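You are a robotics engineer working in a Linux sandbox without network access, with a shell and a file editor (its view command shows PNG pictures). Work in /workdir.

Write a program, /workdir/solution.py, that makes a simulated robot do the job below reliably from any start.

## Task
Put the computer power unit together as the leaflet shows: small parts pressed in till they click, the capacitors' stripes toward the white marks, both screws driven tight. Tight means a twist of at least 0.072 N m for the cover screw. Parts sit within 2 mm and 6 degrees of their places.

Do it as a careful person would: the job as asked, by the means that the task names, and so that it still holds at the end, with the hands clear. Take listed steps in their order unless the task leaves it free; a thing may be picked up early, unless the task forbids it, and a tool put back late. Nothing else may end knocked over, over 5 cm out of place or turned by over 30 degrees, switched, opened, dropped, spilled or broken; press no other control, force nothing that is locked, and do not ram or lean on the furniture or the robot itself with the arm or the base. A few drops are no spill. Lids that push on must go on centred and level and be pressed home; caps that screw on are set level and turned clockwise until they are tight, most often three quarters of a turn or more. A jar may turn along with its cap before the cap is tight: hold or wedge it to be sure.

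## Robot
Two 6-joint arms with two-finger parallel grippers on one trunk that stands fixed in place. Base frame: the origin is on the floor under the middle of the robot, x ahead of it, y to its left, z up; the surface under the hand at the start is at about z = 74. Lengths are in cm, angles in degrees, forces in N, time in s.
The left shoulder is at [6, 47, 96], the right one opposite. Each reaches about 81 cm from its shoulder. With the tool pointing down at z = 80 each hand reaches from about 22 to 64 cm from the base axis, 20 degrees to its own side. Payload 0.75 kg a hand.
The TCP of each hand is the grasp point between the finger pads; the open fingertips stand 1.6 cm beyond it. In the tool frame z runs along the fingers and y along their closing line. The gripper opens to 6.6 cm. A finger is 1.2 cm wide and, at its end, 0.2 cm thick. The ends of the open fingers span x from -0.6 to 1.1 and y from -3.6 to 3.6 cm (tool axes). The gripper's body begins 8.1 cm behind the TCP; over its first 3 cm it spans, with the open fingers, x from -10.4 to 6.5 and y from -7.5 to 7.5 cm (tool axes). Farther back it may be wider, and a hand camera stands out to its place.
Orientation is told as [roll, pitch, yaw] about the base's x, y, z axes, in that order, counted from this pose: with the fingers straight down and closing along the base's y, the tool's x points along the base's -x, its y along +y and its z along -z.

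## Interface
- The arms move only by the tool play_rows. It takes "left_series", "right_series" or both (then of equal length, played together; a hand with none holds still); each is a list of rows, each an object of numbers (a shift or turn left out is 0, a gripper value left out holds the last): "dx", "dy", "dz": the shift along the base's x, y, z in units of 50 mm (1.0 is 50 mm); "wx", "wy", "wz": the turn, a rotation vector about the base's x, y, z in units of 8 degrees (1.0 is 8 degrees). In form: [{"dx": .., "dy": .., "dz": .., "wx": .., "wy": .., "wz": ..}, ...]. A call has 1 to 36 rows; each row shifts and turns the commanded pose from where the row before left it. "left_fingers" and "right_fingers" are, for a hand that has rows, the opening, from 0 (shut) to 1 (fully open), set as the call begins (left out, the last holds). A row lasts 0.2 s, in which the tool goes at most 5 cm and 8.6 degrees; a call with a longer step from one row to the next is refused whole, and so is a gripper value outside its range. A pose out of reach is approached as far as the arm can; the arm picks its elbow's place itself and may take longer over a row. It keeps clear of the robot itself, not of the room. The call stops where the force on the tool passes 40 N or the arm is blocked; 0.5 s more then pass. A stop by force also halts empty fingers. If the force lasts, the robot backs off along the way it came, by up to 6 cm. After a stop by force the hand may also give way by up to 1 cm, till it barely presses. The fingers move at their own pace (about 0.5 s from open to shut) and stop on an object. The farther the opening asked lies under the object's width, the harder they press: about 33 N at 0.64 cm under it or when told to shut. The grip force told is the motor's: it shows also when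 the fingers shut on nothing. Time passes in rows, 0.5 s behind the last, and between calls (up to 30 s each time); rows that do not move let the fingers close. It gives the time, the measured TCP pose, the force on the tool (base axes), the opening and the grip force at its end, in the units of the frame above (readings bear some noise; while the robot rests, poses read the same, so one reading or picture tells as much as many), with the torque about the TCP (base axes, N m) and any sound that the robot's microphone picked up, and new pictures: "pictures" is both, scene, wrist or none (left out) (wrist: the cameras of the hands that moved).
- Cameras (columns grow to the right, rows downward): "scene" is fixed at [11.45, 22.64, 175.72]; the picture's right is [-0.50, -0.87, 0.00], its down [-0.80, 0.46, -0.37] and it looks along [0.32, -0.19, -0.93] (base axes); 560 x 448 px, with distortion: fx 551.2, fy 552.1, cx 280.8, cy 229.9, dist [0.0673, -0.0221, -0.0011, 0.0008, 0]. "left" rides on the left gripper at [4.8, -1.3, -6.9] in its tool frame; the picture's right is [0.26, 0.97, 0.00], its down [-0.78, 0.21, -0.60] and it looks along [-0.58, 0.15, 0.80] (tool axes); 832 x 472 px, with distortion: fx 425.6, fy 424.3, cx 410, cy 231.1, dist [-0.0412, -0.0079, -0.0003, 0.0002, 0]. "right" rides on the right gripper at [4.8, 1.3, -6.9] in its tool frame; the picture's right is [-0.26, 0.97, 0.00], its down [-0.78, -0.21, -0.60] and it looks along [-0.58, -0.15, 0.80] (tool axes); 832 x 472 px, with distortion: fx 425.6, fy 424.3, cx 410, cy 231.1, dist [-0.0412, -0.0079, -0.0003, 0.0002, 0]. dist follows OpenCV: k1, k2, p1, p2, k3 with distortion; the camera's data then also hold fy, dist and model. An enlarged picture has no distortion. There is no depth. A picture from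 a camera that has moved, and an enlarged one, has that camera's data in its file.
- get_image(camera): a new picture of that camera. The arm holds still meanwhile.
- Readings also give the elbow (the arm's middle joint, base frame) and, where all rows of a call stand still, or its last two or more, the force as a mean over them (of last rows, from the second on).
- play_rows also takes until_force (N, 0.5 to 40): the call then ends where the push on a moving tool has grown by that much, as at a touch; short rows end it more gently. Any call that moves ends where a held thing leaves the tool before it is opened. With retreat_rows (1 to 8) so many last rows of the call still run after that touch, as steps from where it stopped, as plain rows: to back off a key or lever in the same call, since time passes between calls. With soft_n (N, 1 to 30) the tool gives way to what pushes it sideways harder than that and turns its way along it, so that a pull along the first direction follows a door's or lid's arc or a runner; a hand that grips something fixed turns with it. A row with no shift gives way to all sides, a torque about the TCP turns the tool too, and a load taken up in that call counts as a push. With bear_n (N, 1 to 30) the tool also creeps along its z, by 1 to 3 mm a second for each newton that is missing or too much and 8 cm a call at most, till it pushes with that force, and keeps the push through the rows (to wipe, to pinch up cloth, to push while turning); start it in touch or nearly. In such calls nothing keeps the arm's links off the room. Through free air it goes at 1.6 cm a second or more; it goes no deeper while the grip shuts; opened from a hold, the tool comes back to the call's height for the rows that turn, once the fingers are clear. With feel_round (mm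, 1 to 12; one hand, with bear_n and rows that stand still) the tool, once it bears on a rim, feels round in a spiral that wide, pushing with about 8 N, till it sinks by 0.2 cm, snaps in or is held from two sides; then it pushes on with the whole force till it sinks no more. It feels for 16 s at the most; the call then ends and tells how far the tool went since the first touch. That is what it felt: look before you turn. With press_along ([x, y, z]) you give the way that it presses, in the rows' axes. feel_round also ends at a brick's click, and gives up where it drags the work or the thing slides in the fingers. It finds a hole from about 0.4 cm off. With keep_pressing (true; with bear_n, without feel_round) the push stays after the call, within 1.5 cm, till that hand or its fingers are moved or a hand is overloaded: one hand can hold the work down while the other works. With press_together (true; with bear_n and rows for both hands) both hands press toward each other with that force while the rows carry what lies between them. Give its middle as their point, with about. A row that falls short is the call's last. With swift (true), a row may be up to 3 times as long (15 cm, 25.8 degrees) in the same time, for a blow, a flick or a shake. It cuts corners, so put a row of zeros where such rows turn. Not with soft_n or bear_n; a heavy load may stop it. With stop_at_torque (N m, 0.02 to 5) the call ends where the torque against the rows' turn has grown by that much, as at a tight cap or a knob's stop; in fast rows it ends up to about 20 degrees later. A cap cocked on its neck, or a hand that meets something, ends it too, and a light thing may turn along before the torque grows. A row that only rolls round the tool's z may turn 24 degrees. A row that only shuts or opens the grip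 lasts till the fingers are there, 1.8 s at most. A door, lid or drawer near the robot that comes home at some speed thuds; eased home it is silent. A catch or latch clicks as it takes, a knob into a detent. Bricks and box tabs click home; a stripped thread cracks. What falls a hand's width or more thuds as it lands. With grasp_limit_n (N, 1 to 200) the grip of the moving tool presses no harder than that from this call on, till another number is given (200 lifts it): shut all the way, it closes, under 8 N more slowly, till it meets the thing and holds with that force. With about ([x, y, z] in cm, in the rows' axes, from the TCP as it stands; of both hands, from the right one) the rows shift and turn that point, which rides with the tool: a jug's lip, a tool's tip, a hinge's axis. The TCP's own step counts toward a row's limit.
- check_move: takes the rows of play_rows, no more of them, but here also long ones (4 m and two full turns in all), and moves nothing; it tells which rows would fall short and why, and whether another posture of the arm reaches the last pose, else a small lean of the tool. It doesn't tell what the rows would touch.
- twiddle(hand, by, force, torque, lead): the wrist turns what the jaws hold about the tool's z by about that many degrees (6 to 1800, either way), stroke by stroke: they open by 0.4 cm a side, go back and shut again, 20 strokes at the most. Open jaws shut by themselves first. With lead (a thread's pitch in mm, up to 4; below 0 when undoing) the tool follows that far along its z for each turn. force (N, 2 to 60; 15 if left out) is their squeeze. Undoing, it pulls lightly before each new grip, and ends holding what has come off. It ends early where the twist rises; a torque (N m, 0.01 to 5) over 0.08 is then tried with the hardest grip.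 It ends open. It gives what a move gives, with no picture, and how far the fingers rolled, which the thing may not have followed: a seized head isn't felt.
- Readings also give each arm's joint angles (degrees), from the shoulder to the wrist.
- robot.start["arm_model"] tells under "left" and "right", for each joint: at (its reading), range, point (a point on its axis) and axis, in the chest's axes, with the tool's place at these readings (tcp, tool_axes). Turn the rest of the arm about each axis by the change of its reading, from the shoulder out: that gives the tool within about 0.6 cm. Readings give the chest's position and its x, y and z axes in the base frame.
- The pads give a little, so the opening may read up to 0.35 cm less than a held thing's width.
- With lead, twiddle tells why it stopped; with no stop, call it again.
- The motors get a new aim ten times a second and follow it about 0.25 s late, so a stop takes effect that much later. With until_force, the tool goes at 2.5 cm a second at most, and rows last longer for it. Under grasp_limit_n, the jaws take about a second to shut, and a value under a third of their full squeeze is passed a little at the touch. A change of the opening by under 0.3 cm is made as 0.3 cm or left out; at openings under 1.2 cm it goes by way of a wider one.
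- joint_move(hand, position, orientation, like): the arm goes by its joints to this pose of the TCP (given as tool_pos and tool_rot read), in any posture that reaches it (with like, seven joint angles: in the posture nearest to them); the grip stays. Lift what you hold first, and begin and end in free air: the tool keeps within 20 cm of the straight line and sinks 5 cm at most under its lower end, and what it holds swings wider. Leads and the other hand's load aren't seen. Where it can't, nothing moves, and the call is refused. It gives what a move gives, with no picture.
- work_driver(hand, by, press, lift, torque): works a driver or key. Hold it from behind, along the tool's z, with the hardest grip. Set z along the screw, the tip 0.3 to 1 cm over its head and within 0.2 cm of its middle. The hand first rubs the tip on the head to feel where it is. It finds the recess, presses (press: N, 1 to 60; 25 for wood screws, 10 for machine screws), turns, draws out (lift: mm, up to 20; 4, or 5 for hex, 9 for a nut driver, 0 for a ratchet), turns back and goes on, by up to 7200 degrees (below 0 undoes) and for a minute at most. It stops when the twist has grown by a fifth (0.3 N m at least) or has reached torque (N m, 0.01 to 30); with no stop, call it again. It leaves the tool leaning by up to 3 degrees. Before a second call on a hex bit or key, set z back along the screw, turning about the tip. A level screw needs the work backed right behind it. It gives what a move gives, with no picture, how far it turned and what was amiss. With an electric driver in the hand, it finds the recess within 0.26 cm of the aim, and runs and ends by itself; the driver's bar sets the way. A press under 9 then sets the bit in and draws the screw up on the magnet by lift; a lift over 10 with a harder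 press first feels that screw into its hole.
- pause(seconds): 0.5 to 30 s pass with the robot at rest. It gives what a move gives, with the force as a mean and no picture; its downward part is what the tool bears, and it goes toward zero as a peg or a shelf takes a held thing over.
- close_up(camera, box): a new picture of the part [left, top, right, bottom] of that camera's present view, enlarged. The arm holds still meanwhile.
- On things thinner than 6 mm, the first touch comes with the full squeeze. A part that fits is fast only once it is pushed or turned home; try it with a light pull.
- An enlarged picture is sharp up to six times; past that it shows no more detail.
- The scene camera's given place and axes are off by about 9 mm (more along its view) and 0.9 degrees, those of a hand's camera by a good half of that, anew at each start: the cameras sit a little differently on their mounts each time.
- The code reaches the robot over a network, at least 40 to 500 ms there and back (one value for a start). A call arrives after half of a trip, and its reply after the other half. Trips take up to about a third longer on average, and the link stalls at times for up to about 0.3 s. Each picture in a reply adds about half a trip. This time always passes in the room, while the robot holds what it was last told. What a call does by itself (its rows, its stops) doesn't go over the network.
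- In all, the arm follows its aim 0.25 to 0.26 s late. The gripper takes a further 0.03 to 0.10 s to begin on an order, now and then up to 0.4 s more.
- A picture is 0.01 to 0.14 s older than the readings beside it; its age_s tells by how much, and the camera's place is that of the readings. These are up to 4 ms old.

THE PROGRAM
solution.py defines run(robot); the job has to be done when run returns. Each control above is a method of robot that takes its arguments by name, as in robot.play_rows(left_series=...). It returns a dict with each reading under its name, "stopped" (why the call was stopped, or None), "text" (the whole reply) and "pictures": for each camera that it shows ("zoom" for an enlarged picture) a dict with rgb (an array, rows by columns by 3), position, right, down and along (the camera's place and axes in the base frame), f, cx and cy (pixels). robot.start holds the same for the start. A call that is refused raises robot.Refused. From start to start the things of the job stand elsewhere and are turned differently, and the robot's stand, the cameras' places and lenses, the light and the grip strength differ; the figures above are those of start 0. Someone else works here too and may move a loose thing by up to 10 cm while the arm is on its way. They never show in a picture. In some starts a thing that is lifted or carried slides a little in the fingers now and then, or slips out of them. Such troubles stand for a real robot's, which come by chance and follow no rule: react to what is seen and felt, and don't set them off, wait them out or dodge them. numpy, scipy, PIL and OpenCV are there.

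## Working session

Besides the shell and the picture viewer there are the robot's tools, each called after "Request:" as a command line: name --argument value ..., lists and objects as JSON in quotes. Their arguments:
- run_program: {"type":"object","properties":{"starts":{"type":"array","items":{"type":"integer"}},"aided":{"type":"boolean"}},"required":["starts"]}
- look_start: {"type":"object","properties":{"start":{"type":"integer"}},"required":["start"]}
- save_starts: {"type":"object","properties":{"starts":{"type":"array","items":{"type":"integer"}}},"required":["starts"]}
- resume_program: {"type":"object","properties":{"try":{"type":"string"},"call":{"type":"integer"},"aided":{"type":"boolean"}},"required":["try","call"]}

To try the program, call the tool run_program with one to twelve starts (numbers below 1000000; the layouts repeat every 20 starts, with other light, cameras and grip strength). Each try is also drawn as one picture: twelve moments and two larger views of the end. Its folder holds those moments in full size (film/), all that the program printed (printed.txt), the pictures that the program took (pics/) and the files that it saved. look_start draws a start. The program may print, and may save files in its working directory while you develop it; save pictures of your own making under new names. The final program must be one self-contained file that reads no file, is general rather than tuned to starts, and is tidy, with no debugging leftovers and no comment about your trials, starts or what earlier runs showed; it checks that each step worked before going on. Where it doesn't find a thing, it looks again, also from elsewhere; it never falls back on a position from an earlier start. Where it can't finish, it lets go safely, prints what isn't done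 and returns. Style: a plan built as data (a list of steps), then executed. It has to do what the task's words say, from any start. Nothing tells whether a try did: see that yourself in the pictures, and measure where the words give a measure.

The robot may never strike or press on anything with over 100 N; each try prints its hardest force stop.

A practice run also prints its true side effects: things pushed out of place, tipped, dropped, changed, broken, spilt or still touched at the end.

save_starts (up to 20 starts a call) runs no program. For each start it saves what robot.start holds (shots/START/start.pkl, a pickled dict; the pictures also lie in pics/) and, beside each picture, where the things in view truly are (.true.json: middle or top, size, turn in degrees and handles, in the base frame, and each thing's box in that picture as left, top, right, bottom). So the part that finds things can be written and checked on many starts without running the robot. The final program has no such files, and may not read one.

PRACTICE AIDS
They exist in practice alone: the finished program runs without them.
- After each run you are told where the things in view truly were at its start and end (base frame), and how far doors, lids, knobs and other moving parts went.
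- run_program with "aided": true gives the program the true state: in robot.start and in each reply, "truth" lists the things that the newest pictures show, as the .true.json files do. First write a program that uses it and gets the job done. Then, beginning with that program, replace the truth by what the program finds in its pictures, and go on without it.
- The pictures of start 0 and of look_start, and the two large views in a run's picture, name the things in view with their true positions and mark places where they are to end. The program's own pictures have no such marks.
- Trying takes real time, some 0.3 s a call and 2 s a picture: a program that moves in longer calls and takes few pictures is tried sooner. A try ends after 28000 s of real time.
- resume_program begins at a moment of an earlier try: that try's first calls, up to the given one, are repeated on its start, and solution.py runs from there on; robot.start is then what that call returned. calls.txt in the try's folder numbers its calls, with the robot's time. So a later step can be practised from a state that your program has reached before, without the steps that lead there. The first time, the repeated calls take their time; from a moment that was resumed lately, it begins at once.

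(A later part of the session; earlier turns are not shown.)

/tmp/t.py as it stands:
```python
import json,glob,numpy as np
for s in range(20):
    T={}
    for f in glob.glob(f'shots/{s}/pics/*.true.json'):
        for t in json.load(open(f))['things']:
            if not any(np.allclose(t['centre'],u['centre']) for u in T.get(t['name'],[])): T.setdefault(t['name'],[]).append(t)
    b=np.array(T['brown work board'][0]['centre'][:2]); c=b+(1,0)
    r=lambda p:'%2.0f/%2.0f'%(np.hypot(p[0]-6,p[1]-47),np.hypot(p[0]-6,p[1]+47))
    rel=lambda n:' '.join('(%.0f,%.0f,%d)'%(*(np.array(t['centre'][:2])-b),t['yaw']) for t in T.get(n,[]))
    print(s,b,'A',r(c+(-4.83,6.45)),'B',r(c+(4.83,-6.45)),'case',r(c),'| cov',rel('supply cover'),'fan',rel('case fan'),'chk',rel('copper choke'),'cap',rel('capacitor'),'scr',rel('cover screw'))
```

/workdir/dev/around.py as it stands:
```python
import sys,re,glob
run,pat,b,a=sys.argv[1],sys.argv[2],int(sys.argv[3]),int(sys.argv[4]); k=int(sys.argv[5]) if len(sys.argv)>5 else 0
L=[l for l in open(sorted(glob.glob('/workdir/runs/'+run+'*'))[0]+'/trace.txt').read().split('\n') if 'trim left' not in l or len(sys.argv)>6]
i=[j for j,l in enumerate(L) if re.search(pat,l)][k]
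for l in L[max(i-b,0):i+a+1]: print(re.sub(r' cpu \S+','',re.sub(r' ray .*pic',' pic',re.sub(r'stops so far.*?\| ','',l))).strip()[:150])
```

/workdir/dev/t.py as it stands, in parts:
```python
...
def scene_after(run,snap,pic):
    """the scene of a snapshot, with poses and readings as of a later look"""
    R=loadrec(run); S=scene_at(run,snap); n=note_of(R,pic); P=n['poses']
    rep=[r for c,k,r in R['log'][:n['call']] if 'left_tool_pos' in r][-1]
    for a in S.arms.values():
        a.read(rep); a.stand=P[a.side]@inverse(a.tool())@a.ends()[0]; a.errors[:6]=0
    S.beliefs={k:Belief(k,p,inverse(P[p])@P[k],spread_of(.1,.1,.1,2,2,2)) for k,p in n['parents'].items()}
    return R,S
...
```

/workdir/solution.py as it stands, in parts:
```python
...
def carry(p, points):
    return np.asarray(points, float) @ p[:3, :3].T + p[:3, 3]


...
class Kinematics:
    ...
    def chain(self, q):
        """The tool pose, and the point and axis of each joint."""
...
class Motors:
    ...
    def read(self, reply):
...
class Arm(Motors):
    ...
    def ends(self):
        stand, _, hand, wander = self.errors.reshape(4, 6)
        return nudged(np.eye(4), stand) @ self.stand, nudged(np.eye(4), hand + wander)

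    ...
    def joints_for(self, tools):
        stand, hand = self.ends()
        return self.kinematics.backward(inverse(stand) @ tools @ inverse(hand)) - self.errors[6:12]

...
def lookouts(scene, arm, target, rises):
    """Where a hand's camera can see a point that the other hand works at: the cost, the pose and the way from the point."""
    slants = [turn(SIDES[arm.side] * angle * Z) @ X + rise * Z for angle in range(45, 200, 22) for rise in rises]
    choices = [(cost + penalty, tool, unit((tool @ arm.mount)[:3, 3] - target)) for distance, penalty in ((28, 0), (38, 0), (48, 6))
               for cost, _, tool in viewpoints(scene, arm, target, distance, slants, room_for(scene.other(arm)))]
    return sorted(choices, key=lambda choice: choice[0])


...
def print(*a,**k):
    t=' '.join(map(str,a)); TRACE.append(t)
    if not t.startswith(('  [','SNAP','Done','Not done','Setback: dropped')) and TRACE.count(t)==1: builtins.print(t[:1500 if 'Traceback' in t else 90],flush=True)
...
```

```bash
cd /workdir && cat src/d_vision.py
```

```text
# ---------------------------------------------------------------- seeing
# Things are found by drawing their meshes as a camera should see them and moving
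# them until the drawn edges lie on the edges in the picture.

# A mesh that rides on the pose named frame; a blind one only hides what is behind it.
Body = namedtuple('Body', 'mesh frame offset blind', defaults=(np.eye(4), False))
# A belief that frame lies at mean, relative to parent; spread is the covariance in the parent's axes.
Belief = namedtuple('Belief', 'frame parent mean spread')

OPPONENT = np.array([[0.3, 0.3, 0.3], [1.0, 0.0, -1.0], [0.58, -1.16, 0.58]], np.float32)
PAINT_RGB = np.array([paint[:3] for paint in PAINTS.values()], np.float32)
PAINT_SURE = np.array([paint[3] for paint in PAINTS.values()])


def tones(rgb):
    """Brightness and two hues on a log scale, where casts and shadows are mere offsets."""
    return np.log(np.asarray(rgb, np.float32) + 14.0) @ OPPONENT.T


def look_up(image, pixels):
    flat = np.asarray(pixels, np.float32).reshape(-1, 2)
    padded = np.zeros((-(-len(flat) // 4096) * 4096 or 4096, 2), np.float32)
    padded[:len(flat)] = flat
    values = cv2.remap(image, padded.reshape(-1, 4096, 2), None, cv2.INTER_LINEAR, borderMode=cv2.BORDER_REPLICATE)
    return values.reshape(len(padded), -1)[:len(flat)].reshape(pixels.shape[:-1] + image.shape[2:])


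def spread_of(*deviations):
    return np.diag(np.square(np.asarray(deviations, float)))


def both(rotation):
    return np.kron(np.eye(2), rotation[:3, :3])


def lever(arm):
    """Takes a step about one point to the same step about a point arm away."""
    result = np.eye(6)
    result[:3, 3:] = np.radians(np.cross(np.eye(3), arm).T)
    return result


class View:
    """A picture without distortion, from a camera that rides at mount on the pose named frame."""

    def __init__(self, picture, frame, mount, bodies=()):
        self.frame, self.mount, self.bodies = frame, mount, list(bodies)
        self.f, self.centre = float(picture['f']), np.array([picture['cx'], picture['cy']], float)
        self.rgb = np.ascontiguousarray(picture['rgb'])
        self.height, self.width = self.rgb.shape[:2]
        self.zoom = math.sqrt(self.f / 425)
        if 'dist' in picture:
            lens = np.array([[self.f, 0, self.centre[0]], [0, picture['fy'], self.centre[1]], [0, 0, 1]])
            ideal = np.array([[self.f, 0, self.centre[0]], [0, self.f, self.centre[1]], [0, 0, 1]])
            maps = cv2.initUndistortRectifyMap(lens, np.asarray(picture['dist'], float), None, ideal,
                                               (self.width, self.height), cv2.CV_32FC1)
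            self.rgb = cv2.remap(self.rgb, *maps, cv2.INTER_CUBIC, borderMode=cv2.BORDER_REPLICATE)
        self.tones = tones(cv2.GaussianBlur(self.rgb.astype(np.float32), (0, 0), 0.7))

    def camera(self, poses):
        return poses[self.frame] @ self.mount

    def pinned(self, poses):
        """Have the view stay where it was taken when the hands move on."""
        self.bodies = [body._replace(frame='world', offset=poses[body.frame] @ body.offset) for body in self.bodies]
        self.frame, self.mount = 'world', self.camera(poses)
        return self

    def pixels(self, local):
        return self.f * local[..., :2] / np.maximum(local[..., 2:], 0.05) + self.centre

    def project(self, poses, points):
        return self.pixels(carry(inverse(self.camera(poses)), points))

    def on_level(self, poses, pixels, height):
        """Where the rays through these pixels meet a level plane."""
        camera = self.camera(poses)
        pixels = np.asarray(pixels, float)
        rays = np.concatenate([(pixels - self.centre) / self.f, np.ones(pixels.shape[:-1] + (1,))], -1) @ camera[:3, :3].T
        return camera[:3, 3] + rays * ((height - camera[2, 3]) / np.minimum(rays[..., 2:], -1e-3))

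    def holds(self, pixels, margin=0):
        return ((pixels >= margin) & (pixels <= (self.width - 1 - margin, self.height - 1 - margin))).all(-1)


def ranges(starts, counts):
    """The runs start, start + 1, ... joined, and the run that each number belongs to."""
    run = np.repeat(np.arange(len(counts)), counts)
    return np.arange(len(run)) + np.repeat(starts - np.cumsum(counts) + counts, counts), run


def rasterize(view, triangles):
    """Index (-1 for none) and depth of the nearest triangle at each pixel."""
    width, height = view.width, view.height
    seen = view.pixels(triangles)
    ahead = triangles[..., 2].min(1) > 0.05
    low, high = seen.min(1), seen.max(1)
    top = np.where(ahead, np.clip(np.ceil(low[:, 1]), 0, height), 0).astype(int)
    bottom = np.where(ahead, np.clip(np.floor(high[:, 1]) + 1, 0, height), height).astype(int)
    borders = np.cross(np.roll(triangles, -1, 1), np.roll(triangles, -2, 1))
    volume = np.einsum('ij,ij->i', triangles[:, 0], borders[:, 0])
    shown = (volume < -1e-9) & (triangles[..., 2].max(1) > 0.05) & ~(ahead & ((high[:, 0] < 0) | (low[:, 0] > width)))
    borders /= np.where(shown, volume, 1.0)[:, None, None]
    rows, face = ranges(top, np.where(shown, bottom - top, 0))
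    slope = borders[face, :, 0] / view.f
    level = (borders[face, :, 1] * ((rows - view.centre[1]) / view.f)[:, None] + borders[face, :, 2]
             - slope * view.centre[0])
    slope = np.where(np.abs(slope) < 1e-12, 1e-12, slope)
    crossing = -level / slope
    left = np.clip(np.ceil(np.where(slope > 0, crossing, -1e9).max(1) - 1e-6), 0, width).astype(int)
    right = np.clip(np.floor(np.where(slope < 0, crossing, 1e9).min(1) + 1e-6) + 1, 0, width).astype(int)
    columns, span = ranges(left, np.maximum(right - left, 0))
    nearness = slope.sum(1)[span] * columns + level.sum(1)[span]
    keys = np.zeros(width * height, np.int64)
    np.maximum.at(keys, (rows * width)[span] + columns, ((nearness * 1e9).astype(np.int64) << 20) + face[span] + 1)
    keys = keys.reshape(height, width)
    return (keys & 0xFFFFF) - 1, 1e9 / np.maximum(keys >> 20, 1e5)


class Drawing:
    """What a view should show, with points sampled along the edges that are in plain sight."""

    def __init__(self, view, bodies, poses, spacing=5.0):
        bodies = bodies + view.bodies
        self.view, self.bodies = view, bodies
        to_camera = inverse(view.camera(poses))
        places = [poses[body.frame] @ body.offset for body in bodies]
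        points = [carry(to_camera @ place, body.mesh.points) for body, place in zip(bodies, places)]
        triangles = [p[body.mesh.faces] for body, p in zip(bodies, points)]
        face, self.depth = rasterize(view, np.vstack(triangles))
        upward = np.concatenate([body.mesh.normals @ place[2, :3] for body, place in zip(bodies, places)] + [[1.0]])
        paint = np.concatenate([body.mesh.paint for body in bodies] + [[list(PAINTS).index('table')]])
        owner = np.repeat(np.r_[np.arange(len(bodies)), -1], [len(t) for t in triangles] + [1])
        self.face_rgb = PAINT_RGB[paint] * (0.62 + 0.38 * np.clip(upward, -0.3, 1.0))[:, None]
        self.face, self.owner, self.paint = face, owner[face], paint[face]
        blind = np.array([body.blind for body in bodies] + [False])
        self.hidden = cv2.dilate(blind[self.owner].astype(np.uint8), np.ones((7, 7), np.uint8)) > 0

        found = [self.sample(k, points[k], triangles[k], spacing) for k, body in enumerate(bodies) if not body.blind]
        body, edge, part, local, direction = (np.concatenate(column) for column in zip(*found))
        at = view.pixels(local)
        along = view.pixels(local + 0.01 * direction) - at
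        normal = along[:, ::-1] * (1, -1) / np.maximum(np.linalg.norm(along, axis=1, keepdims=True), 1e-9)
        beside = np.rint(at[:, None] + normal[:, None] * np.array([-2.6, -1.1, 1.1, 2.6])[:, None]).astype(int)
        column, row = beside[..., 0], beside[..., 1]
        faces = face[row, column]
        shade = tones(self.face_rgb)[faces]
        contrast = (shade[:, 2] + shade[:, 3] - shade[:, 0] - shade[:, 1]) / 2
        strength = np.linalg.norm(contrast, axis=1)
        paints = paint[faces]
        depths = self.depth[row[:, 1:3], column[:, 1:3]]
        stepped = np.abs(depths[:, 0] - depths[:, 1]) > 0.4
        keep = ((depths.max(1) > local[:, 2] * (1 - 2.5 / view.f) - 0.04)
                & (owner[faces[:, 1:3]] == body[:, None]).any(1) & ~self.hidden[row, column].any(1)
                & (paints[:, 0] == paints[:, 1]) & (paints[:, 2] == paints[:, 3])
                & ((strength > 0.08) | stepped))
        unlike = paints[:, 1] != paints[:, 2]
        sure = PAINT_SURE[paints[:, 1:3]].all(1)
        alike = (paints == list(PAINTS).index('slit')).any(1)
        self.trust = np.select([alike, unlike & sure, unlike], [0.12, 1.0, 0.7], 0.35)[keep]
        self.signed = (sure & (strength > np.where(unlike, 0.15, 0.25)))[keep]
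        self.contrast = (np.where(strength[:, None] > 0.08, contrast, X) / np.maximum(strength, 0.08)[:, None])[keep]
        self.contrast /= np.linalg.norm(self.contrast, axis=1, keepdims=True)
        self.body, self.edge, self.part, self.normal = body[keep], edge[keep], part[keep], normal[keep]
        self.frames = np.array([b.frame for b in bodies])[self.body]
        self.anchored = local[keep]
        for frame in set(self.frames):
            mine = self.frames == frame
            self.anchored[mine] = carry(inverse(to_camera @ poses[frame]), self.anchored[mine])
        self.targets = self.scores = self.fit = None

    def sample(self, index, points, triangles, spacing):
        mesh, view = self.bodies[index].mesh, self.view
        facing = np.einsum('ij,ij->i', np.cross(triangles[:, 1], triangles[:, 2]), triangles[:, 0]) < 0
        sides = facing[mesh.sides]
        edges = np.flatnonzero(np.where(mesh.sharp, sides.any(1), sides[:, 0] != sides[:, 1]))
        a, b = points[mesh.edges[edges, 0]], points[mesh.edges[edges, 1]]
        length = np.linalg.norm(view.pixels(a) - view.pixels(b), axis=1) / spacing
        counts = np.minimum(np.floor(length + (edges * 0.618) % 1), 600).astype(int)
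        step, run = ranges(np.zeros(len(edges), int), counts)
        part = (step + 0.5) / counts[run]
        local = a[run] + part[:, None] * (b - a)[run]
        keep = (local[:, 2] > 1.0) & view.holds(view.pixels(local), 5)
        direction = (b - a) / np.maximum(np.linalg.norm(b - a, axis=1, keepdims=True), 1e-9)
        return np.full(keep.sum(), index), edges[run][keep], part[keep], local[keep], direction[run][keep]

    def image(self):
        return self.face_rgb[self.face]

    def locate(self, poses):
        """The edge points in the world, in the camera's axes and in the picture."""
        world = np.empty_like(self.anchored)
        for frame in set(self.frames):
            mine = self.frames == frame
            world[mine] = carry(poses[frame], self.anchored[mine])
        local = carry(inverse(self.view.camera(poses)), world)
        return world, local, self.view.pixels(local)

    def share(self, frame):
        """For each point: 1 if it rides on the frame, -1 if the camera does, 0 if both or neither."""
        return (self.frames == frame).astype(float) - (self.view.frame == frame)

    def drift(self, poses, local):
        """How each point moves in the picture for a shift in the world."""
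        axes = self.view.camera(poses)[:3, :3].T
        return (axes[:2] - (local[:, :2] / local[:, 2:])[:, :, None] * axes[2]) * (self.view.f / local[:, 2])[:, None, None]

    def match(self, poses, reach):
        """Note the likeliest edges in the picture within reach pixels across each point."""
        at = self.locate(poses)[2]
        steps = np.arange(-int(reach) - 2, int(reach) + 3)
        line = at[:, None] + self.normal[:, None] * steps[:, None]
        along = 1.6 * self.normal[:, None, ::-1] * (1, -1)
        profile = look_up(self.view.tones, np.stack([line - along, line, line + along])).mean(0)
        change = profile[:, 2:] - profile[:, :-2]
        size = np.linalg.norm(change, axis=2)
        agreed = np.einsum('ijk,ik->ij', change, self.contrast)
        response = np.where(self.signed[:, None], agreed - 0.3 * np.sqrt(np.maximum(size**2 - agreed**2, 0)), size)
        before, here, after = response[:, :-2], response[:, 1:-1], response[:, 2:]
        peaks = np.where((here >= before) & (here > after), here - np.where(self.signed, 0.015, 0.03)[:, None], 0)
        best = np.argsort(-peaks, axis=1)[:, :4]
        before, here, after, peaks = (np.take_along_axis(v, best, 1) for v in (before, here, after, peaks))
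        offset = steps[2:-2][best] + np.clip((after - before) / np.maximum(2 * (2 * here - before - after), 1e-6), -0.5, 0.5)
        self.targets = np.einsum('ij,ij->i', at, self.normal)[:, None] + offset
        peaks = np.maximum(peaks, 0) * self.view.holds(at, 2)[:, None]
        self.scores = peaks / (peaks + 0.08)

    def pull(self, poses, names, blur):
        """Normal equations of this view for the free poses, with matches weighed at blur pixels."""
        world, local, at = self.locate(poses)
        misses = self.targets - np.einsum('ij,ij->i', at, self.normal)[:, None]
        width = np.hypot(blur * self.view.zoom, 0.015 * self.view.f / local[:, 2])
        shares = self.scores**2 * np.exp(-0.5 * (misses / width[:, None])**2)
        total = shares.sum(1)
        self.fit = total / (total + 0.06)
        self.miss = (shares * misses).sum(1) / np.maximum(total, 1e-12)
        weight = self.trust * self.fit
        crowd = np.bincount(self.body, weight, len(self.bodies))[self.body]
        self.weight = 0.25 * weight / (1.0 + crowd / 60.0) / width**2
        across = np.einsum('ij,ijk->ik', self.normal, self.drift(poses, local))
        rows = np.hstack([self.share(name)[:, None] * np.c_[across, np.radians(np.cross(world - poses[name][:3, 3], across))]
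                          for name in names])
        return rows.T @ (rows * self.weight[:, None]), rows.T @ (self.weight * self.miss)


def belief_pull(belief, poses, names):
    """The miss of a belief and its change with each free pose, in the parent's axes."""
    parent, child = poses[belief.parent], poses[belief.frame]
    axes = both(parent).T
    rows = np.zeros((6, 6 * len(names)))
    for k, name in enumerate(names):
        if name == belief.frame:
            rows[:, 6 * k:6 * k + 6] = axes
        elif name == belief.parent:
            rows[:, 6 * k:6 * k + 6] = -axes @ lever(child[:3, 3] - parent[:3, 3])
    return axes @ gap(child, parent @ belief.mean), rows


class Fit:
    """Poses that best explain some views, given beliefs about the free ones."""

    def __init__(self, views, bodies, poses, beliefs):
        self.views, self.bodies, self.poses, self.beliefs = views, bodies, dict(poses), beliefs
        self.names = list(dict.fromkeys(belief.frame for belief in beliefs))
        self.drawings, self.spread = [], None

    def draw(self):
        self.drawings = [Drawing(view, self.bodies, self.poses) for view in self.views]
        return self

    def equations(self, blur=None):
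        matrix, vector = np.zeros((6 * len(self.names),) * 2), np.zeros(6 * len(self.names))
        for belief in self.beliefs:
            miss, rows = belief_pull(belief, self.poses, self.names)
            weighed = rows.T @ np.linalg.inv(belief.spread)
            matrix, vector = matrix + weighed @ rows, vector + weighed @ miss
        for drawing in self.drawings if blur else ():
            more = drawing.pull(self.poses, self.names, blur)
            matrix, vector = matrix + more[0], vector + more[1]
        return matrix, vector

    def move(self, step):
        for name, part in zip(self.names, step.reshape(-1, 6)):
            self.poses[name] = nudged(self.poses[name], part)

    def carry_along(self, frame, moved):
        """Put a frame at a new pose, together with the frames that rest on it."""
        change = moved @ inverse(self.poses[frame])
        for name in self.riders(frame):
            self.poses[name] = change @ self.poses[name]

    def riders(self, frame):
        return [frame] + [name for b in self.beliefs if b.parent == frame for name in self.riders(b.frame)]

    def settle(self, reach, finest=0.8):
        for drawing in self.drawings:
            drawing.match(self.poses, reach * drawing.view.zoom)
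        for blur in np.geomspace(max(reach / 2.5, finest), max(finest, reach / 10), 8):
            matrix, vector = self.equations(blur)
            self.move(np.linalg.solve(matrix, vector))
        self.spread = np.linalg.inv(matrix)
        return self

    def refine(self, *reaches):
        for reach in reaches:
            self.draw().settle(reach)
        return self

    def search(self, frame, spread, scales=(6.0, 3.0), tries=1500):
        """Move one pose to the best of many drawn at random, comparing blurred pictures."""
        random = np.random.default_rng(0)
        for scale in scales:
            probes = [self.probe(drawing, frame, scale) for drawing in self.draw().drawings]
            probes = [probe for probe in probes if len(probe[1])]
            if not probes:
                break
            weights = np.linalg.inv(spread)
            steps = random.multivariate_normal(np.zeros(6), spread, tries)
            steps[0] = 0
            for shrink in (0.3, 0.15, 0.07, 0.0):
                score = sum(self.likeness(steps, *probe) for probe in probes) / len(probes)
                score -= 0.002 * np.einsum('ij,jk,ik->i', steps, weights, steps)
                best = steps[np.argsort(-score)[:20]]
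                steps = np.vstack([best, np.repeat(best, tries // 40, 0)])
                steps[20:] += shrink * random.multivariate_normal(np.zeros(6), spread, len(steps) - 20)
            self.carry_along(frame, nudged(self.poses[frame], best[0]))
            spread = spread * 0.16
        return self

    def probe(self, drawing, frame, scale):
        def slopes(image):
            soft = cv2.GaussianBlur(cv2.resize(image, None, fx=0.5, fy=0.5, interpolation=cv2.INTER_AREA), (0, 0), scale / 2)
            slope = np.dstack([cv2.Sobel(soft, cv2.CV_32F, 1, 0), cv2.Sobel(soft, cv2.CV_32F, 0, 1)]) * scale / 8
            return slope / (np.linalg.norm(slope, axis=2, keepdims=True) + 0.06)

        world, local, at = drawing.locate(self.poses)
        share = sum(drawing.share(name) for name in self.riders(frame))
        drift = drawing.drift(self.poses, local) * share[:, None, None]
        motion = np.concatenate([drift, np.radians(np.cross((world - self.poses[frame][:3, 3])[:, None], drift))], 2)
        moving = np.flatnonzero((share != 0) & drawing.view.holds(at, 2))
        moving = moving[::max(1, len(moving) // 400)]
        expected = slopes(tones(drawing.image()))[tuple((at[moving, ::-1] / 2).astype(int).T)]
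        seen = np.pad(slopes(drawing.view.tones), ((1, 1), (1, 1), (0, 0)))
        return seen, at[moving], motion[moving], expected * drawing.trust[moving, None]

    @staticmethod
    def likeness(steps, seen, at, motion, expected):
        moved = (at.ravel() + steps @ motion.reshape(-1, 6).T).reshape(len(steps), -1, 2) / 2 + 1.25
        column = np.clip(moved[..., 0], 0, seen.shape[1] - 1).astype(int)
        row = np.clip(moved[..., 1], 0, seen.shape[0] - 1).astype(int)
        return np.einsum('ijk,jk->i', seen[row, column], expected) / max(np.square(expected).sum(), 1e-6)

    def support(self, *frames):
        """Which share of the edges of some frames' bodies (or of all) was found, and how many there are."""
        found = count = 0.0
        for drawing in self.drawings:
            mine = np.isin(drawing.frames, frames, invert=not frames)
            found += (drawing.trust * drawing.fit)[mine].sum()
            count += drawing.trust[mine].sum()
        return found / max(count, 1.0), count

    def belief(self, frame, parent='world'):
        """What is now known of a frame, relative to a parent."""
        mean = inverse(self.poses[parent]) @ self.poses[frame]
        rows = belief_pull(Belief(frame, parent, mean, None), self.poses, self.names)[1]
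        return Belief(frame, parent, mean, rows @ self.spread @ rows.T)
```

```bash
cd /workdir && export OMP_NUM_THREADS=1 OPENBLAS_NUM_THREADS=1; cat > /tmp/t107.py <<'E'
exec(open('/workdir/dev/t.py').read())
R,S=scene_after('056_start107','s11',249)
h=S.arms['left']; tgt=np.array([-3.83,6.47,8.5])
L=lookouts(S,h,tgt,(0.6,1.0)); print(len(L))
for c,t,w in L[:6]:
    q=h.joints_for(t); print(round(c,2),np.round(w,2),np.round(q),np.round(carry(h.ends()[0],h.kinematics.chain(q)[1][2]),1))
E
python3 /tmp/t107.py; rm -rf src_061; cp -r src src_061; python3 dev/mk.py; python3 -c "import ast;ast.parse(open('solution.py').read())"; df -h /workdir | tail -1
```

```text
192
0.41 [-0.42  0.52  0.74] [ 58. -20. 110.   2.  78.   0.] [-33.3  50.3  51. ]
0.47 [-0.43  0.52  0.74] [ 49. -22. 113.  15.  74.   8.] [-34.7  50.7  50.9]
0.48 [-0.22  0.63  0.74] [ 32. -14. 106.  20.  84. -28.] [-32.2  47.1  51.4]
0.5 [-0.22  0.63  0.74] [ 40. -17. 107.   9.  80. -38.] [-33.1  48.2  51.3]
0.6 [-0.21  0.69  0.69] [ 42. -26. 118.   3.  67. -54.] [-36.4  51.3  50.5]
0.62 [0.01 0.67 0.74] [ 25.  -0.  90.  20.  94. -53.] [-25.6  43.6  50.7]
/dev/vda        252G   21G   61G  26% /
```

Request:
run_program --starts '[115,118,119,120,121,122,123,124,125,126,127,128]'

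```text
start 115: the program ran to its end; ended at 1373 s after 775 calls; force stops 0; side effects: none; picture: runs/061_start115/film.png
truly, at the start (base frame, cm): supply board middle [48.5, 17.6, 78.6], turned -90.0 degrees; case fan middle [55.8, 32.0, 79.2], turned -9.0 degrees; supply cover middle [43.4, -17.6, 79.8], turned 83.0 degrees; ceramic fuse middle [31.0, 17.5, 76.3], turned -90.0 degrees; copper choke middle [36.5, 22.4, 76.1], turned 108.0 degrees; control card middle [31.0, 27.0, 77.8], turned -90.0 degrees; capacitor middle [42.8, 29.7, 76.3], turned 163.0 degrees; capacitor middle [53.6, 1.5, 76.3], turned 153.0 degrees; cover screw middle [29.3, 20.7, 75.5], turned -61.0 degrees; cover screw middle [29.8, -13.8, 75.5], turned -153.0 degrees; steel supply case middle [43.5, 0.4, 79.3], turned -90.0 degrees; brown work board middle [42.5, 0.5, 78.3], turned -90.0 degrees; cross screwdriver middle [33.8, -30.9, 85.4], turned -115.0 degrees; power unit leaflet middle [73.4, 2.0, 87.3], turned -89.0 degrees
truly, at the end (base frame, cm): supply board middle [43.3, 1.1, 78.3], turned -90.0 degrees; case fan middle [41.0, -5.5, 81.6], turned -90.0 degrees; supply cover middle [43.4, -17.6, 79.8], turned 83.0 degrees; copper choke middle [42.8, 4.1, 78.1], turned 90.0 degrees; capacitor middle [47.7, 3.7, 78.3], turned -103.0 degrees; capacitor middle [47.6, 0.2, 78.3], turned -65.0 degrees; cover screw middle [29.8, -13.8, 75.5], turned -153.0 degrees; cross screwdriver middle [33.8, -30.9, 85.4], turned -115.0 degrees
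Setback: the fan is not where it was.
Could not slide in the fan: the fan is not where it was.
calls 775 pics 190 real 2478 s, robot 1361 s

start 118: the program ran to its end; ended at 2787 s after 1566 calls; force stops 0; side effects: none; picture: runs/061_start118/film.png
truly, at the start (base frame, cm): supply board middle [53.5, 17.6, 78.6], turned -90.0 degrees; case fan middle [37.6, 32.1, 79.2], turned 94.0 degrees; supply cover middle [52.5, -19.0, 79.8], turned -90.0 degrees; ceramic fuse middle [36.0, 17.5, 76.3], turned -90.0 degrees; copper choke middle [51.8, 33.6, 75.8], turned -117.0 degrees; control card middle [36.0, 27.0, 77.8], turned -90.0 degrees; capacitor middle [35.9, -1.5, 76.3], turned 162.0 degrees; capacitor middle [40.4, 11.2, 76.3], turned 118.0 degrees; cover screw middle [43.1, -11.5, 75.5], turned -23.0 degrees; cover screw middle [41.4, -21.3, 75.5], turned -11.0 degrees; cross screwdriver middle [38.8, -30.9, 85.4], turned -115.0 degrees; steel supply case middle [48.5, 0.4, 79.3], turned -90.0 degrees; brown work board middle [47.5, 0.5, 78.3], turned -90.0 degrees; power unit leaflet middle [75.7, -10.8, 87.3], turned -94.0 degrees
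truly, at the end (base frame, cm): supply cover middle [48.5, 0.4, 80.5], turned -90.0 degrees; cover screw middle [53.3, -6.0, 83.3], turned -28.0 degrees; cover screw middle [43.8, 6.9, 83.3], turned -24.0 degrees; cross screwdriver middle [38.8, -30.9, 85.4], turned -110.0 degrees
calls 1566 pics 358 real 5072 s, robot 3587 s

start 119: the program ran to its end; ended at 2742 s after 1396 calls; force stops 0; side effects: none; picture: runs/061_start119/film.png
truly, at the start (base frame, cm): supply board middle [48.5, 17.6, 78.6], turned -90.0 degrees; case fan middle [50.3, 28.2, 79.2], turned -172.0 degrees; supply cover middle [47.2, -22.5, 79.8], turned 115.0 degrees; ceramic fuse middle [31.0, 17.5, 76.3], turned -90.0 degrees; copper choke middle [30.7, 8.3, 75.8], turned 53.0 degrees; control card middle [31.0, 27.0, 77.8], turned -90.0 degrees; capacitor middle [43.0, 36.1, 76.3], turned -68.0 degrees; capacitor middle [38.3, 32.5, 76.3], turned 40.0 degrees; cover screw middle [41.6, 10.9, 75.5], turned -123.0 degrees; cover screw middle [29.6, -21.5, 75.5], turned -139.0 degrees; steel supply case middle [43.5, 0.4, 79.3], turned -90.0 degrees; cross screwdriver middle [33.8, -30.9, 85.4], turned -114.0 degrees; brown work board middle [42.5, 0.5, 78.3], turned -90.0 degrees
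truly, at the end (base frame, cm): supply cover middle [43.5, 0.5, 80.5], turned 90.0 degrees; cover screw middle [48.3, -5.9, 83.3], turned -132.0 degrees; cross screwdriver middle [33.3, -31.0, 85.4], turned -46.0 degrees
Setback: the fan is not where it was.
calls 1396 pics 318 real 5074 s, robot 3509 s

start 120: the program ran to its end; ended at 3150 s after 1618 calls; force stops 0; side effects: none; picture: runs/061_start120/film.png
truly, at the start (base frame, cm): supply board middle [48.5, 22.6, 78.6], turned -90.0 degrees; case fan middle [35.4, 37.4, 79.2], turned 164.0 degrees; supply cover middle [47.4, -17.9, 79.8], turned 69.0 degrees; copper choke middle [43.6, 37.6, 75.8], turned -57.0 degrees; control card middle [31.0, 32.0, 77.8], turned -90.0 degrees; capacitor middle [32.5, -3.2, 76.3], turned 76.0 degrees; capacitor middle [52.4, 41.1, 76.3], turned -55.0 degrees; cover screw middle [37.7, -4.1, 75.5], turned -167.0 degrees; cover screw middle [35.2, -19.8, 75.5], turned 155.0 degrees; cross screwdriver middle [33.8, -25.9, 85.4], turned -114.0 degrees; steel supply case middle [43.5, 5.4, 79.3], turned -90.0 degrees; brown work board middle [42.5, 5.5, 78.3], turned -90.0 degrees; power unit leaflet middle [72.1, 3.7, 87.3], turned -86.0 degrees
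truly, at the end (base frame, cm): case fan middle [41.4, -0.6, 79.4], turned -90.0 degrees; supply cover middle [43.5, 5.4, 80.5], turned 90.0 degrees; cover screw middle [48.4, -0.9, 83.3], turned 58.0 degrees; cross screwdriver middle [33.8, -26.0, 85.4], turned -96.0 degrees
Setback: the fingers did not close on the screw 2.
calls 1618 pics 367 real 5469 s, robot 4023 s

start 121: the program ran to its end; ended at 2581 s after 1328 calls; force stops 0; side effects: none; picture: runs/061_start121/film.png
truly, at the start (base frame, cm): supply board middle [38.5, 27.6, 78.6], turned -90.0 degrees; case fan middle [35.8, 47.6, 79.2], turned 83.0 degrees; supply cover middle [38.6, -16.2, 79.8], turned -81.0 degrees; copper choke middle [43.1, 43.4, 75.8], turned -118.0 degrees; control card middle [21.0, 37.0, 77.8], turned -90.0 degrees; capacitor middle [31.9, -3.6, 76.3], turned -26.0 degrees; capacitor middle [37.4, 37.0, 76.3], turned 93.0 degrees; cover screw middle [47.0, 16.2, 75.5], turned -18.0 degrees; steel supply case middle [33.5, 10.4, 79.3], turned -90.0 degrees; cross screwdriver middle [23.8, -20.9, 85.4], turned -115.0 degrees; brown work board middle [32.5, 10.5, 78.3], turned -90.0 degrees; power unit leaflet middle [63.6, 6.9, 87.3], turned -91.0 degrees
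truly, at the end (base frame, cm): supply cover middle [33.5, 10.5, 80.5], turned 90.0 degrees; cross screwdriver middle [23.9, -21.0, 85.4], turned -121.0 degrees; replacement battery middle [41.5, -63.5, 74.9], turned 2.0 degrees
Setback: the capacitor 2 is not where it was.
calls 1328 pics 309 real 4719 s, robot 3241 s

start 122: the program ran to its end; ended at 3762 s after 1661 calls; force stops 0; side effects: none; picture: runs/061_start122/film.png
truly, at the start (base frame, cm): supply board middle [43.5, 17.6, 78.6], turned -90.0 degrees; case fan middle [28.0, 35.8, 79.2], turned -114.0 degrees; supply cover middle [42.5, -19.0, 79.8], turned -90.0 degrees; ceramic fuse middle [26.0, 17.5, 76.3], turned -90.0 degrees; copper choke middle [33.2, 18.2, 76.0], turned -54.0 degrees; control card middle [26.0, 27.0, 77.8], turned -90.0 degrees; capacitor middle [50.9, -0.2, 76.3], turned -7.0 degrees; capacitor middle [24.9, 12.5, 76.3], turned -16.0 degrees; cover screw middle [25.8, -23.8, 75.5], turned -151.0 degrees; cover screw middle [50.5, 5.4, 75.5], turned -16.0 degrees; cross screwdriver middle [28.8, -30.9, 85.4], turned -115.0 degrees; steel supply case middle [38.5, 0.4, 79.3], turned -90.0 degrees; brown work board middle [37.5, 0.5, 78.3], turned -90.0 degrees; power unit leaflet middle [65.1, -12.2, 87.3], turned -92.0 degrees
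truly, at the end (base frame, cm): supply cover middle [38.5, 0.5, 80.5], turned 90.0 degrees; cover screw middle [33.7, 6.9, 83.3], turned -34.0 degrees; cover screw middle [43.3, -6.0, 83.3], turned -163.0 degrees; cross screwdriver middle [28.9, -30.8, 85.4], turned -103.0 degrees
Setback: the board does not come up.
Setback: the left hand was stopped short of its goal.
calls 1661 pics 383 real 5909 s, robot 4335 s

start 123: the program ran to its end; ended at 6119 s after 2539 calls; force stops 0; side effects: none; picture: runs/061_start123/film.png
truly, at the start (base frame, cm): supply board middle [48.5, 17.6, 78.6], turned -90.0 degrees; case fan middle [54.3, 34.2, 79.2], turned 23.0 degrees; supply cover middle [46.1, -28.3, 79.8], turned -96.0 degrees; ceramic fuse middle [31.0, 17.5, 76.3], turned -90.0 degrees; copper choke middle [41.6, 38.3, 75.8], turned 163.0 degrees; control card middle [31.0, 27.0, 77.8], turned -90.0 degrees; capacitor middle [32.6, -9.6, 76.3], turned 2.0 degrees; capacitor middle [39.2, 20.8, 76.3], turned 6.0 degrees; cover screw middle [28.8, -19.7, 75.5], turned 155.0 degrees; cover screw middle [35.2, -24.7, 75.5], turned -47.0 degrees; cross screwdriver middle [33.8, -30.9, 85.4], turned -115.0 degrees; steel supply case middle [43.5, 0.4, 79.3], turned -90.0 degrees; brown work board middle [42.5, 0.5, 78.3], turned -90.0 degrees; power unit leaflet middle [71.0, -3.4, 87.3], turned -86.0 degrees
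truly, at the end (base frame, cm): supply board middle [43.4, 1.3, 78.3], turned -90.0 degrees; case fan middle [41.2, -5.4, 81.6], turned -90.0 degrees; supply cover middle [46.1, -28.3, 79.8], turned -96.0 degrees; ceramic fuse middle [38.1, 2.6, 77.4], turned -90.0 degrees; copper choke middle [42.8, 4.2, 78.1], turned -90.0 degrees; control card middle [40.0, 0.3, 78.8], turned -90.0 degrees; capacitor middle [47.7, 3.9, 78.3], turned -89.0 degrees; capacitor middle [47.7, 0.4, 78.3], turned -86.0 degrees; cover screw middle [28.8, -19.7, 75.5], turned 155.0 degrees; cover screw middle [35.2, -24.7, 75.5], turned -47.0 degrees; cross screwdriver middle [33.8, -30.9, 85.4], turned -115.0 degrees
Setback: the fan has slipped.
Setback: the cover is not to be found.
Setback: the fan is not to be found.
Could not slide in the fan: the fan is not to be found.
calls 2539 pics 741 real 6776 s, robot 4128 s

start 124: the program ran to its end; ended at 3398 s after 1682 calls; force stops 0; side effects: none; picture: runs/061_start124/film.png
truly, at the start (base frame, cm): supply board middle [48.5, 22.6, 78.6], turned -90.0 degrees; case fan middle [52.9, 42.1, 79.2], turned 115.0 degrees; supply cover middle [46.7, -15.0, 79.8], turned 78.0 degrees; ceramic fuse middle [31.0, 22.5, 76.3], turned -90.0 degrees; copper choke middle [30.1, 17.8, 75.8], turned 154.0 degrees; control card middle [31.0, 32.0, 77.8], turned -90.0 degrees; capacitor middle [44.0, 40.7, 76.3], turned -24.0 degrees; capacitor middle [55.6, 2.4, 76.3], turned 176.0 degrees; cover screw middle [29.6, -9.6, 75.5], turned -125.0 degrees; cover screw middle [29.2, 4.5, 75.5], turned 71.0 degrees; cross screwdriver middle [33.8, -25.9, 85.4], turned -115.0 degrees; steel supply case middle [43.5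, 5.4, 79.3], turned -90.0 degrees; brown work board middle [42.5, 5.5, 78.3], turned -90.0 degrees; power unit leaflet middle [73.3, -0.9, 87.3], turned -91.0 degrees
truly, at the end (base frame, cm): supply cover middle [43.6, 5.5, 80.5], turned 90.0 degrees; cover screw middle [48.4, -0.9, 83.3], turned -42.0 degrees; cover screw middle [38.8, 11.9, 83.3], turned -37.0 degrees; cross screwdriver middle [33.9, -25.9, 85.4], turned -107.0 degrees
Setback: the choke is not where it was.
Setback: the left hand was stopped on its way.
Setback: the driver has slid in the fingers.
calls 1682 pics 372 real 5808 s, robot 4189 s

start 125: the program ran to its end; ended at 3252 s after 1664 calls; force stops 2, the hardest at 51 N; side effects: none; picture: runs/061_start125/film.png
truly, at the start (base frame, cm): supply board middle [53.5, 17.6, 78.6], turned -90.0 degrees; case fan middle [50.9, 33.6, 79.2], turned -121.0 degrees; supply cover middle [52.7, -22.7, 79.8], turned -78.0 degrees; ceramic fuse middle [36.0, 17.5, 76.3], turned -90.0 degrees; copper choke middle [38.1, 6.1, 75.8], turned -46.0 degrees; control card middle [36.0, 27.0, 77.8], turned -90.0 degrees; capacitor middle [42.1, 32.8, 76.3], turned -177.0 degrees; capacitor middle [35.7, 1.5, 76.3], turned 126.0 degrees; cover screw middle [35.7, 10.1, 75.5], turned 67.0 degrees; cover screw middle [43.0, -10.9, 75.5], turned -112.0 degrees; cross screwdriver middle [38.8, -30.9, 85.4], turned -114.0 degrees; steel supply case middle [48.5, 0.4, 79.3], turned -90.0 degrees; brown work board middle [47.5, 0.5, 78.3], turned -90.0 degrees
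truly, at the end (base frame, cm): case fan middle [46.4, -5.5, 79.4], turned -90.0 degrees; supply cover middle [48.5, 0.4, 80.5], turned 90.0 degrees; cover screw middle [43.8, 6.9, 83.3], turned -144.0 degrees; cover screw middle [53.3, -5.9, 83.3], turned -43.0 degrees; cross screwdriver middle [38.8, -30.6, 85.4], turned -99.0 degrees
Setback: the capacitor 2 is not where it was.
Setback: the left hand was stopped on its way.
calls 1664 pics 365 real 5497 s, robot 3938 s

start 126: the program ran to its end; ended at 2959 s after 1419 calls; force stops 0; side effects: none; picture: runs/061_start126/film.png
truly, at the start (base frame, cm): supply board middle [43.5, 17.6, 78.6], turned -90.0 degrees; case fan middle [47.5, 34.8, 79.2], turned -138.0 degrees; supply cover middle [42.5, -19.0, 79.8], turned -90.0 degrees; ceramic fuse middle [26.0, 17.5, 76.3], turned -90.0 degrees; copper choke middle [31.9, 32.5, 75.8], turned -83.0 degrees; control card middle [26.0, 27.0, 77.8], turned -90.0 degrees; capacitor middle [43.6, 10.5, 76.3], turned -108.0 degrees; capacitor middle [50.6, -2.2, 76.3], turned -45.0 degrees; cover screw middle [26.0, -16.5, 75.5], turned -104.0 degrees; cover screw middle [29.7, 10.5, 75.5], turned -167.0 degrees; cross screwdriver middle [28.8, -30.9, 85.4], turned -115.0 degrees; steel supply case middle [38.5, 0.4, 79.3], turned -90.0 degrees; brown work board middle [37.5, 0.5, 78.3], turned -90.0 degrees; power unit leaflet middle [64.9, -9.3, 87.3], turned -91.0 degrees
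truly, at the end (base frame, cm): supply cover middle [38.5, 0.5, 80.5], turned -90.0 degrees; cover screw middle [33.7, 6.9, 83.3], turned -104.0 degrees; cross screwdriver middle [28.5, -30.6, 85.4], turned -84.0 degrees
calls 1419 pics 333 real 5116 s, robot 3579 s

start 127: the program ran to its end; ended at 3514 s after 1572 calls; force stops 0; side effects: none; picture: runs/061_start127/film.png
truly, at the start (base frame, cm): supply board middle [43.5, 17.6, 78.6], turned -90.0 degrees; case fan middle [32.2, 37.4, 79.2], turned 116.0 degrees; supply cover middle [43.7, -20.3, 79.8], turned 88.0 degrees; ceramic fuse middle [26.0, 17.5, 76.3], turned -90.0 degrees; copper choke middle [41.7, 31.6, 75.8], turned 78.0 degrees; control card middle [26.0, 27.0, 77.8], turned -90.0 degrees; capacitor middle [50.8, 0.8, 76.3], turned 128.0 degrees; capacitor middle [26.5, -8.0, 76.3], turned -51.0 degrees; cover screw middle [30.7, -24.4, 75.5], turned -160.0 degrees; cover screw middle [27.8, -2.5, 75.5], turned -134.0 degrees; cross screwdriver middle [28.8, -30.9, 85.4], turned -115.0 degrees; steel supply case middle [38.5, 0.4, 79.3], turned -90.0 degrees; brown work board middle [37.5, 0.5, 78.3], turned -90.0 degrees; power unit leaflet middle [67.4, -0.4, 87.3], turned -93.0 degrees
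truly, at the end (base frame, cm): case fan middle [36.3, -5.4, 79.4], turned -91.0 degrees; supply cover middle [38.5, 0.6, 80.5], turned 90.0 degrees; cover screw middle [43.3, -5.9, 83.3], turned -128.0 degrees; cover screw middle [33.7, 7.0, 83.3], turned -22.0 degrees; cross screwdriver middle [28.7, -30.6, 85.4], turned -97.0 degrees
calls 1572 pics 354 real 5753 s, robot 4113 s

start 128: the program ran to its end; ended at 3608 s after 1990 calls; force stops 1, the hardest at 40 N; side effects: none; picture: runs/061_start128/film.png
truly, at the start (base frame, cm): supply board middle [53.5, 17.6, 78.6], turned -90.0 degrees; case fan middle [59.5, 25.3, 79.2], turned -94.0 degrees; supply cover middle [52.6, -28.7, 79.8], turned -8.0 degrees; ceramic fuse middle [36.0, 17.5, 76.3], turned -90.0 degrees; copper choke middle [34.1, -1.3, 75.8], turned -50.0 degrees; control card middle [36.0, 27.0, 77.8], turned -90.0 degrees; capacitor middle [48.5, 37.0, 76.3], turned 141.0 degrees; capacitor middle [38.0, -6.0, 76.3], turned 120.0 degrees; cover screw middle [37.3, -2.7, 75.5], turned 145.0 degrees; cover screw middle [40.3, 11.5, 75.5], turned -148.0 degrees; cross screwdriver middle [38.8, -30.9, 85.4], turned -114.0 degrees; steel supply case middle [48.5, 0.4, 79.3], turned -90.0 degrees; brown work board middle [47.5, 0.5, 78.3], turned -90.0 degrees
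truly, at the end (base frame, cm): supply cover middle [48.5, 0.4, 80.5], turned 90.0 degrees; cover screw middle [53.4, -5.9, 83.3], turned -100.0 degrees; cross screwdriver middle [38.7, -31.1, 85.4], turned -108.0 degrees
Setback: the capacitor 2 has not clicked.
Setback: the driver has slid in the fingers.
calls 1990 pics 424 real 5897 s, robot 4238 s
```

```bash
cd /workdir; python3 dev/around.py 061_start115 'PLAN fan' 3 70 0 | cut -c1-140
```

```text
[590 t1068] travel left (6.17 33.33 18.08|2 167 -23) q [ 11  12 101  16  53   1]
[592 t1068] look lwz reg 0.85/689 fan 0.90/317 (12.43 31.58 -0.18|0 0 82) pic 162
[592 t1068] examined fan (13.41 31.53 -0.03|0 -0 82)
[595 t1072] PLAN fan left lean 38>38 w2.5 final True to (-1.28 -6.02 1.84|0 -0 -0)
[596 t1078] travel left (13.10 30.51 11.69|-114 -98 -38) q [ 31  50  56 -34  91 -63]
[598 t1078] look lwz reg 0.86/393 fan 0.62/243 (12.41 31.59 -0.15|0 -0 81) pic 164
[601 t1083] look lz reg 0.87/194 fan 0.87/180 (12.37 31.60 -0.13|0 0 82) pic 165
[607 t1094] look lz reg 0.89/109 fan 0.87/130 (12.43 31.74 2.86|1 -1 81) pic 166
[607 t1094] picked fan opening 2.41 True slide [-0.05  0.    0.03  0.03  0.83  0.37]
[609 t1100] travel left (-2.08 -4.93 18.69|-170 -1 -57) q [  67   48   45  -36   74 -106]
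[611 t1100] look lwz reg 0.77/1408 fan 0.55/259 (-1.14 -4.92 10.32|0 -8 1) pic 168
[614 t1105] look lz reg 0.71/724 fan 0.55/126 (-2.21 -5.67 8.97|-0 -0 0) pic 169
[626 t1126] look lz reg 0.73/702 fan 0.54/139 (-2.37 -6.01 5.50|-0 0 0) pic 170
[634 t1139] touch left [-0.15 -0.01 -0.74  0.48 -0.13 -0.84] F [-6.5 14.6 -0.9]
[639 t1146] touch left [-0.25 -0.14 -3.11  0.66 -0.43 -1.14] F [ 2.6 -4.  -0.1]
[640 t1146] look lz reg 0.72/658 fan 0.51/134 (-2.21 -5.88 4.78|-1 2 1) pic 171
[645 t1153] look lz reg 0.71/688 fan 0.54/136 (-2.27 -6.03 5.29|-0 -0 0) pic 172
[661 t1179] touch left [-0.32  0.05 -0.29  0.25 -0.17  0.69] F [-3.1 10.2  0.5]
[666 t1186] touch left [-0.67  0.16 -2.84  0.68 -0.37  0.84] F [-3.6 14.4 -0.2]
[667 t1186] look lz reg 0.67/685 fan 0.43/139 (-2.14 -6.03 4.38|-0 4 -1) pic 173
[670 t1190] look lz reg 0.67/684 fan 0.41/140 (-2.05 -6.04 5.20|-0 0 -0) pic 174
[675 t1198] touch left [-0.36  0.12 -0.31  0.49  0.11 -0.48] F [  6.1 -11.7   1.2]
[679 t1204] touch left [-0.55  0.15 -2.96  0.83  0.1  -0.95] F [1.2 0.8 0.8]
[680 t1204] look lz reg 0.67/703 fan 0.39/136 (-1.93 -6.11 4.55|-1 1 0) pic 175
[685 t1211] look lz reg 0.68/673 fan 0.38/133 (-2.35 -6.02 5.35|0 -0 -0) pic 176
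[700 t1235] touch left [-0.01 -0.23 -0.54 -0.66  0.14  0.31] F [-2.5  6.7 -1.7]
[705 t1242] touch left [ 0.01 -0.11 -3.19 -1.05  0.22  0.63] F [-1.   2.9 -0.7]
[706 t1242] look lz reg 0.68/686 fan 0.51/169 (-2.53 -5.91 4.71|1 2 -1) pic 177
[711 t1249] look lz reg 0.71/722 fan 0.47/181 (-2.32 -5.79 5.31|0 -0 0) pic 178
[726 t1273] touch left [-0.39 -0.1  -0.14 -0.14  0.14 -0.62] F [-6.9 19.   1.1]
[743 t1300] touch left [-2.5   0.05 -0.74  2.88  0.   -0.55] F [ 17.6 -17.5   7.1]
[750 t1325] travel right (-1.08 -6.45 12.65|-137 -116 -1) q [ 50  45  56  -5  81 152]
[752 t1325] look rwz reg 0.66/1047 fan 0.42/338 (-2.38 -6.12 1.42|-0 -1 -0) pic 180
Setback: the fan is not where it was.
[754 t1330] travel right (0.36 -6.53 28.19|-125 -105 -26) q [ 45  28  59   9  76 145]
[755 t1330] look rw reg 0.68/992 pic 181
[758 t1340] travel right (-0.97 -14.02 19.77|115 -134 -29) q [ 37  32  68  13  86 -44]
[760 t1340] look rwz reg 0.68/2071 fan 0.16/149 (-2.39 -6.15 1.41|-0 -1 -1) pic 183
Setback: the fan is not where it was.
[762 t1347] travel right (-2.38 -8.24 28.72|169 -30 35) q [  59   32   51  -28   94 -101]
[763 t1347] look rw reg 0.68/1108 pic 184
[765 t1352] travel right (-1.75 -14.69 19.58|-138 82 3) q [ 42  17  92   4  57 -79]
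[767 t1352] look rwz reg 0.66/1838 fan 0.18/154 (-2.43 -6.13 1.39|-0 -1 -1) pic 186
Setback: the fan is not where it was.
[769 t1359] travel right (-1.20 -8.50 28.57|-170 -29 -35) q [  54   22   68  -18   73 -141]
[770 t1359] look rw reg 0.70/1298 pic 187
[772 t1364] travel right (-1.71 -14.52 19.70|-139 82 4) q [ 42  17  91   5  57 -80]
[774 t1364] look rwz reg 0.67/1889 fan 0.18/155 (-2.48 -6.16 1.38|-1 -1 -1) pic 189
Setback: the fan is not where it was.
Could not slide in the fan: the fan is not where it was.
Not done: slide in the fan; have the screws within reach still; put on the cover; set the first screw in its hole and run it down; set the s
calls 775 pics 190 real 2478 s, robot 1361 s
```

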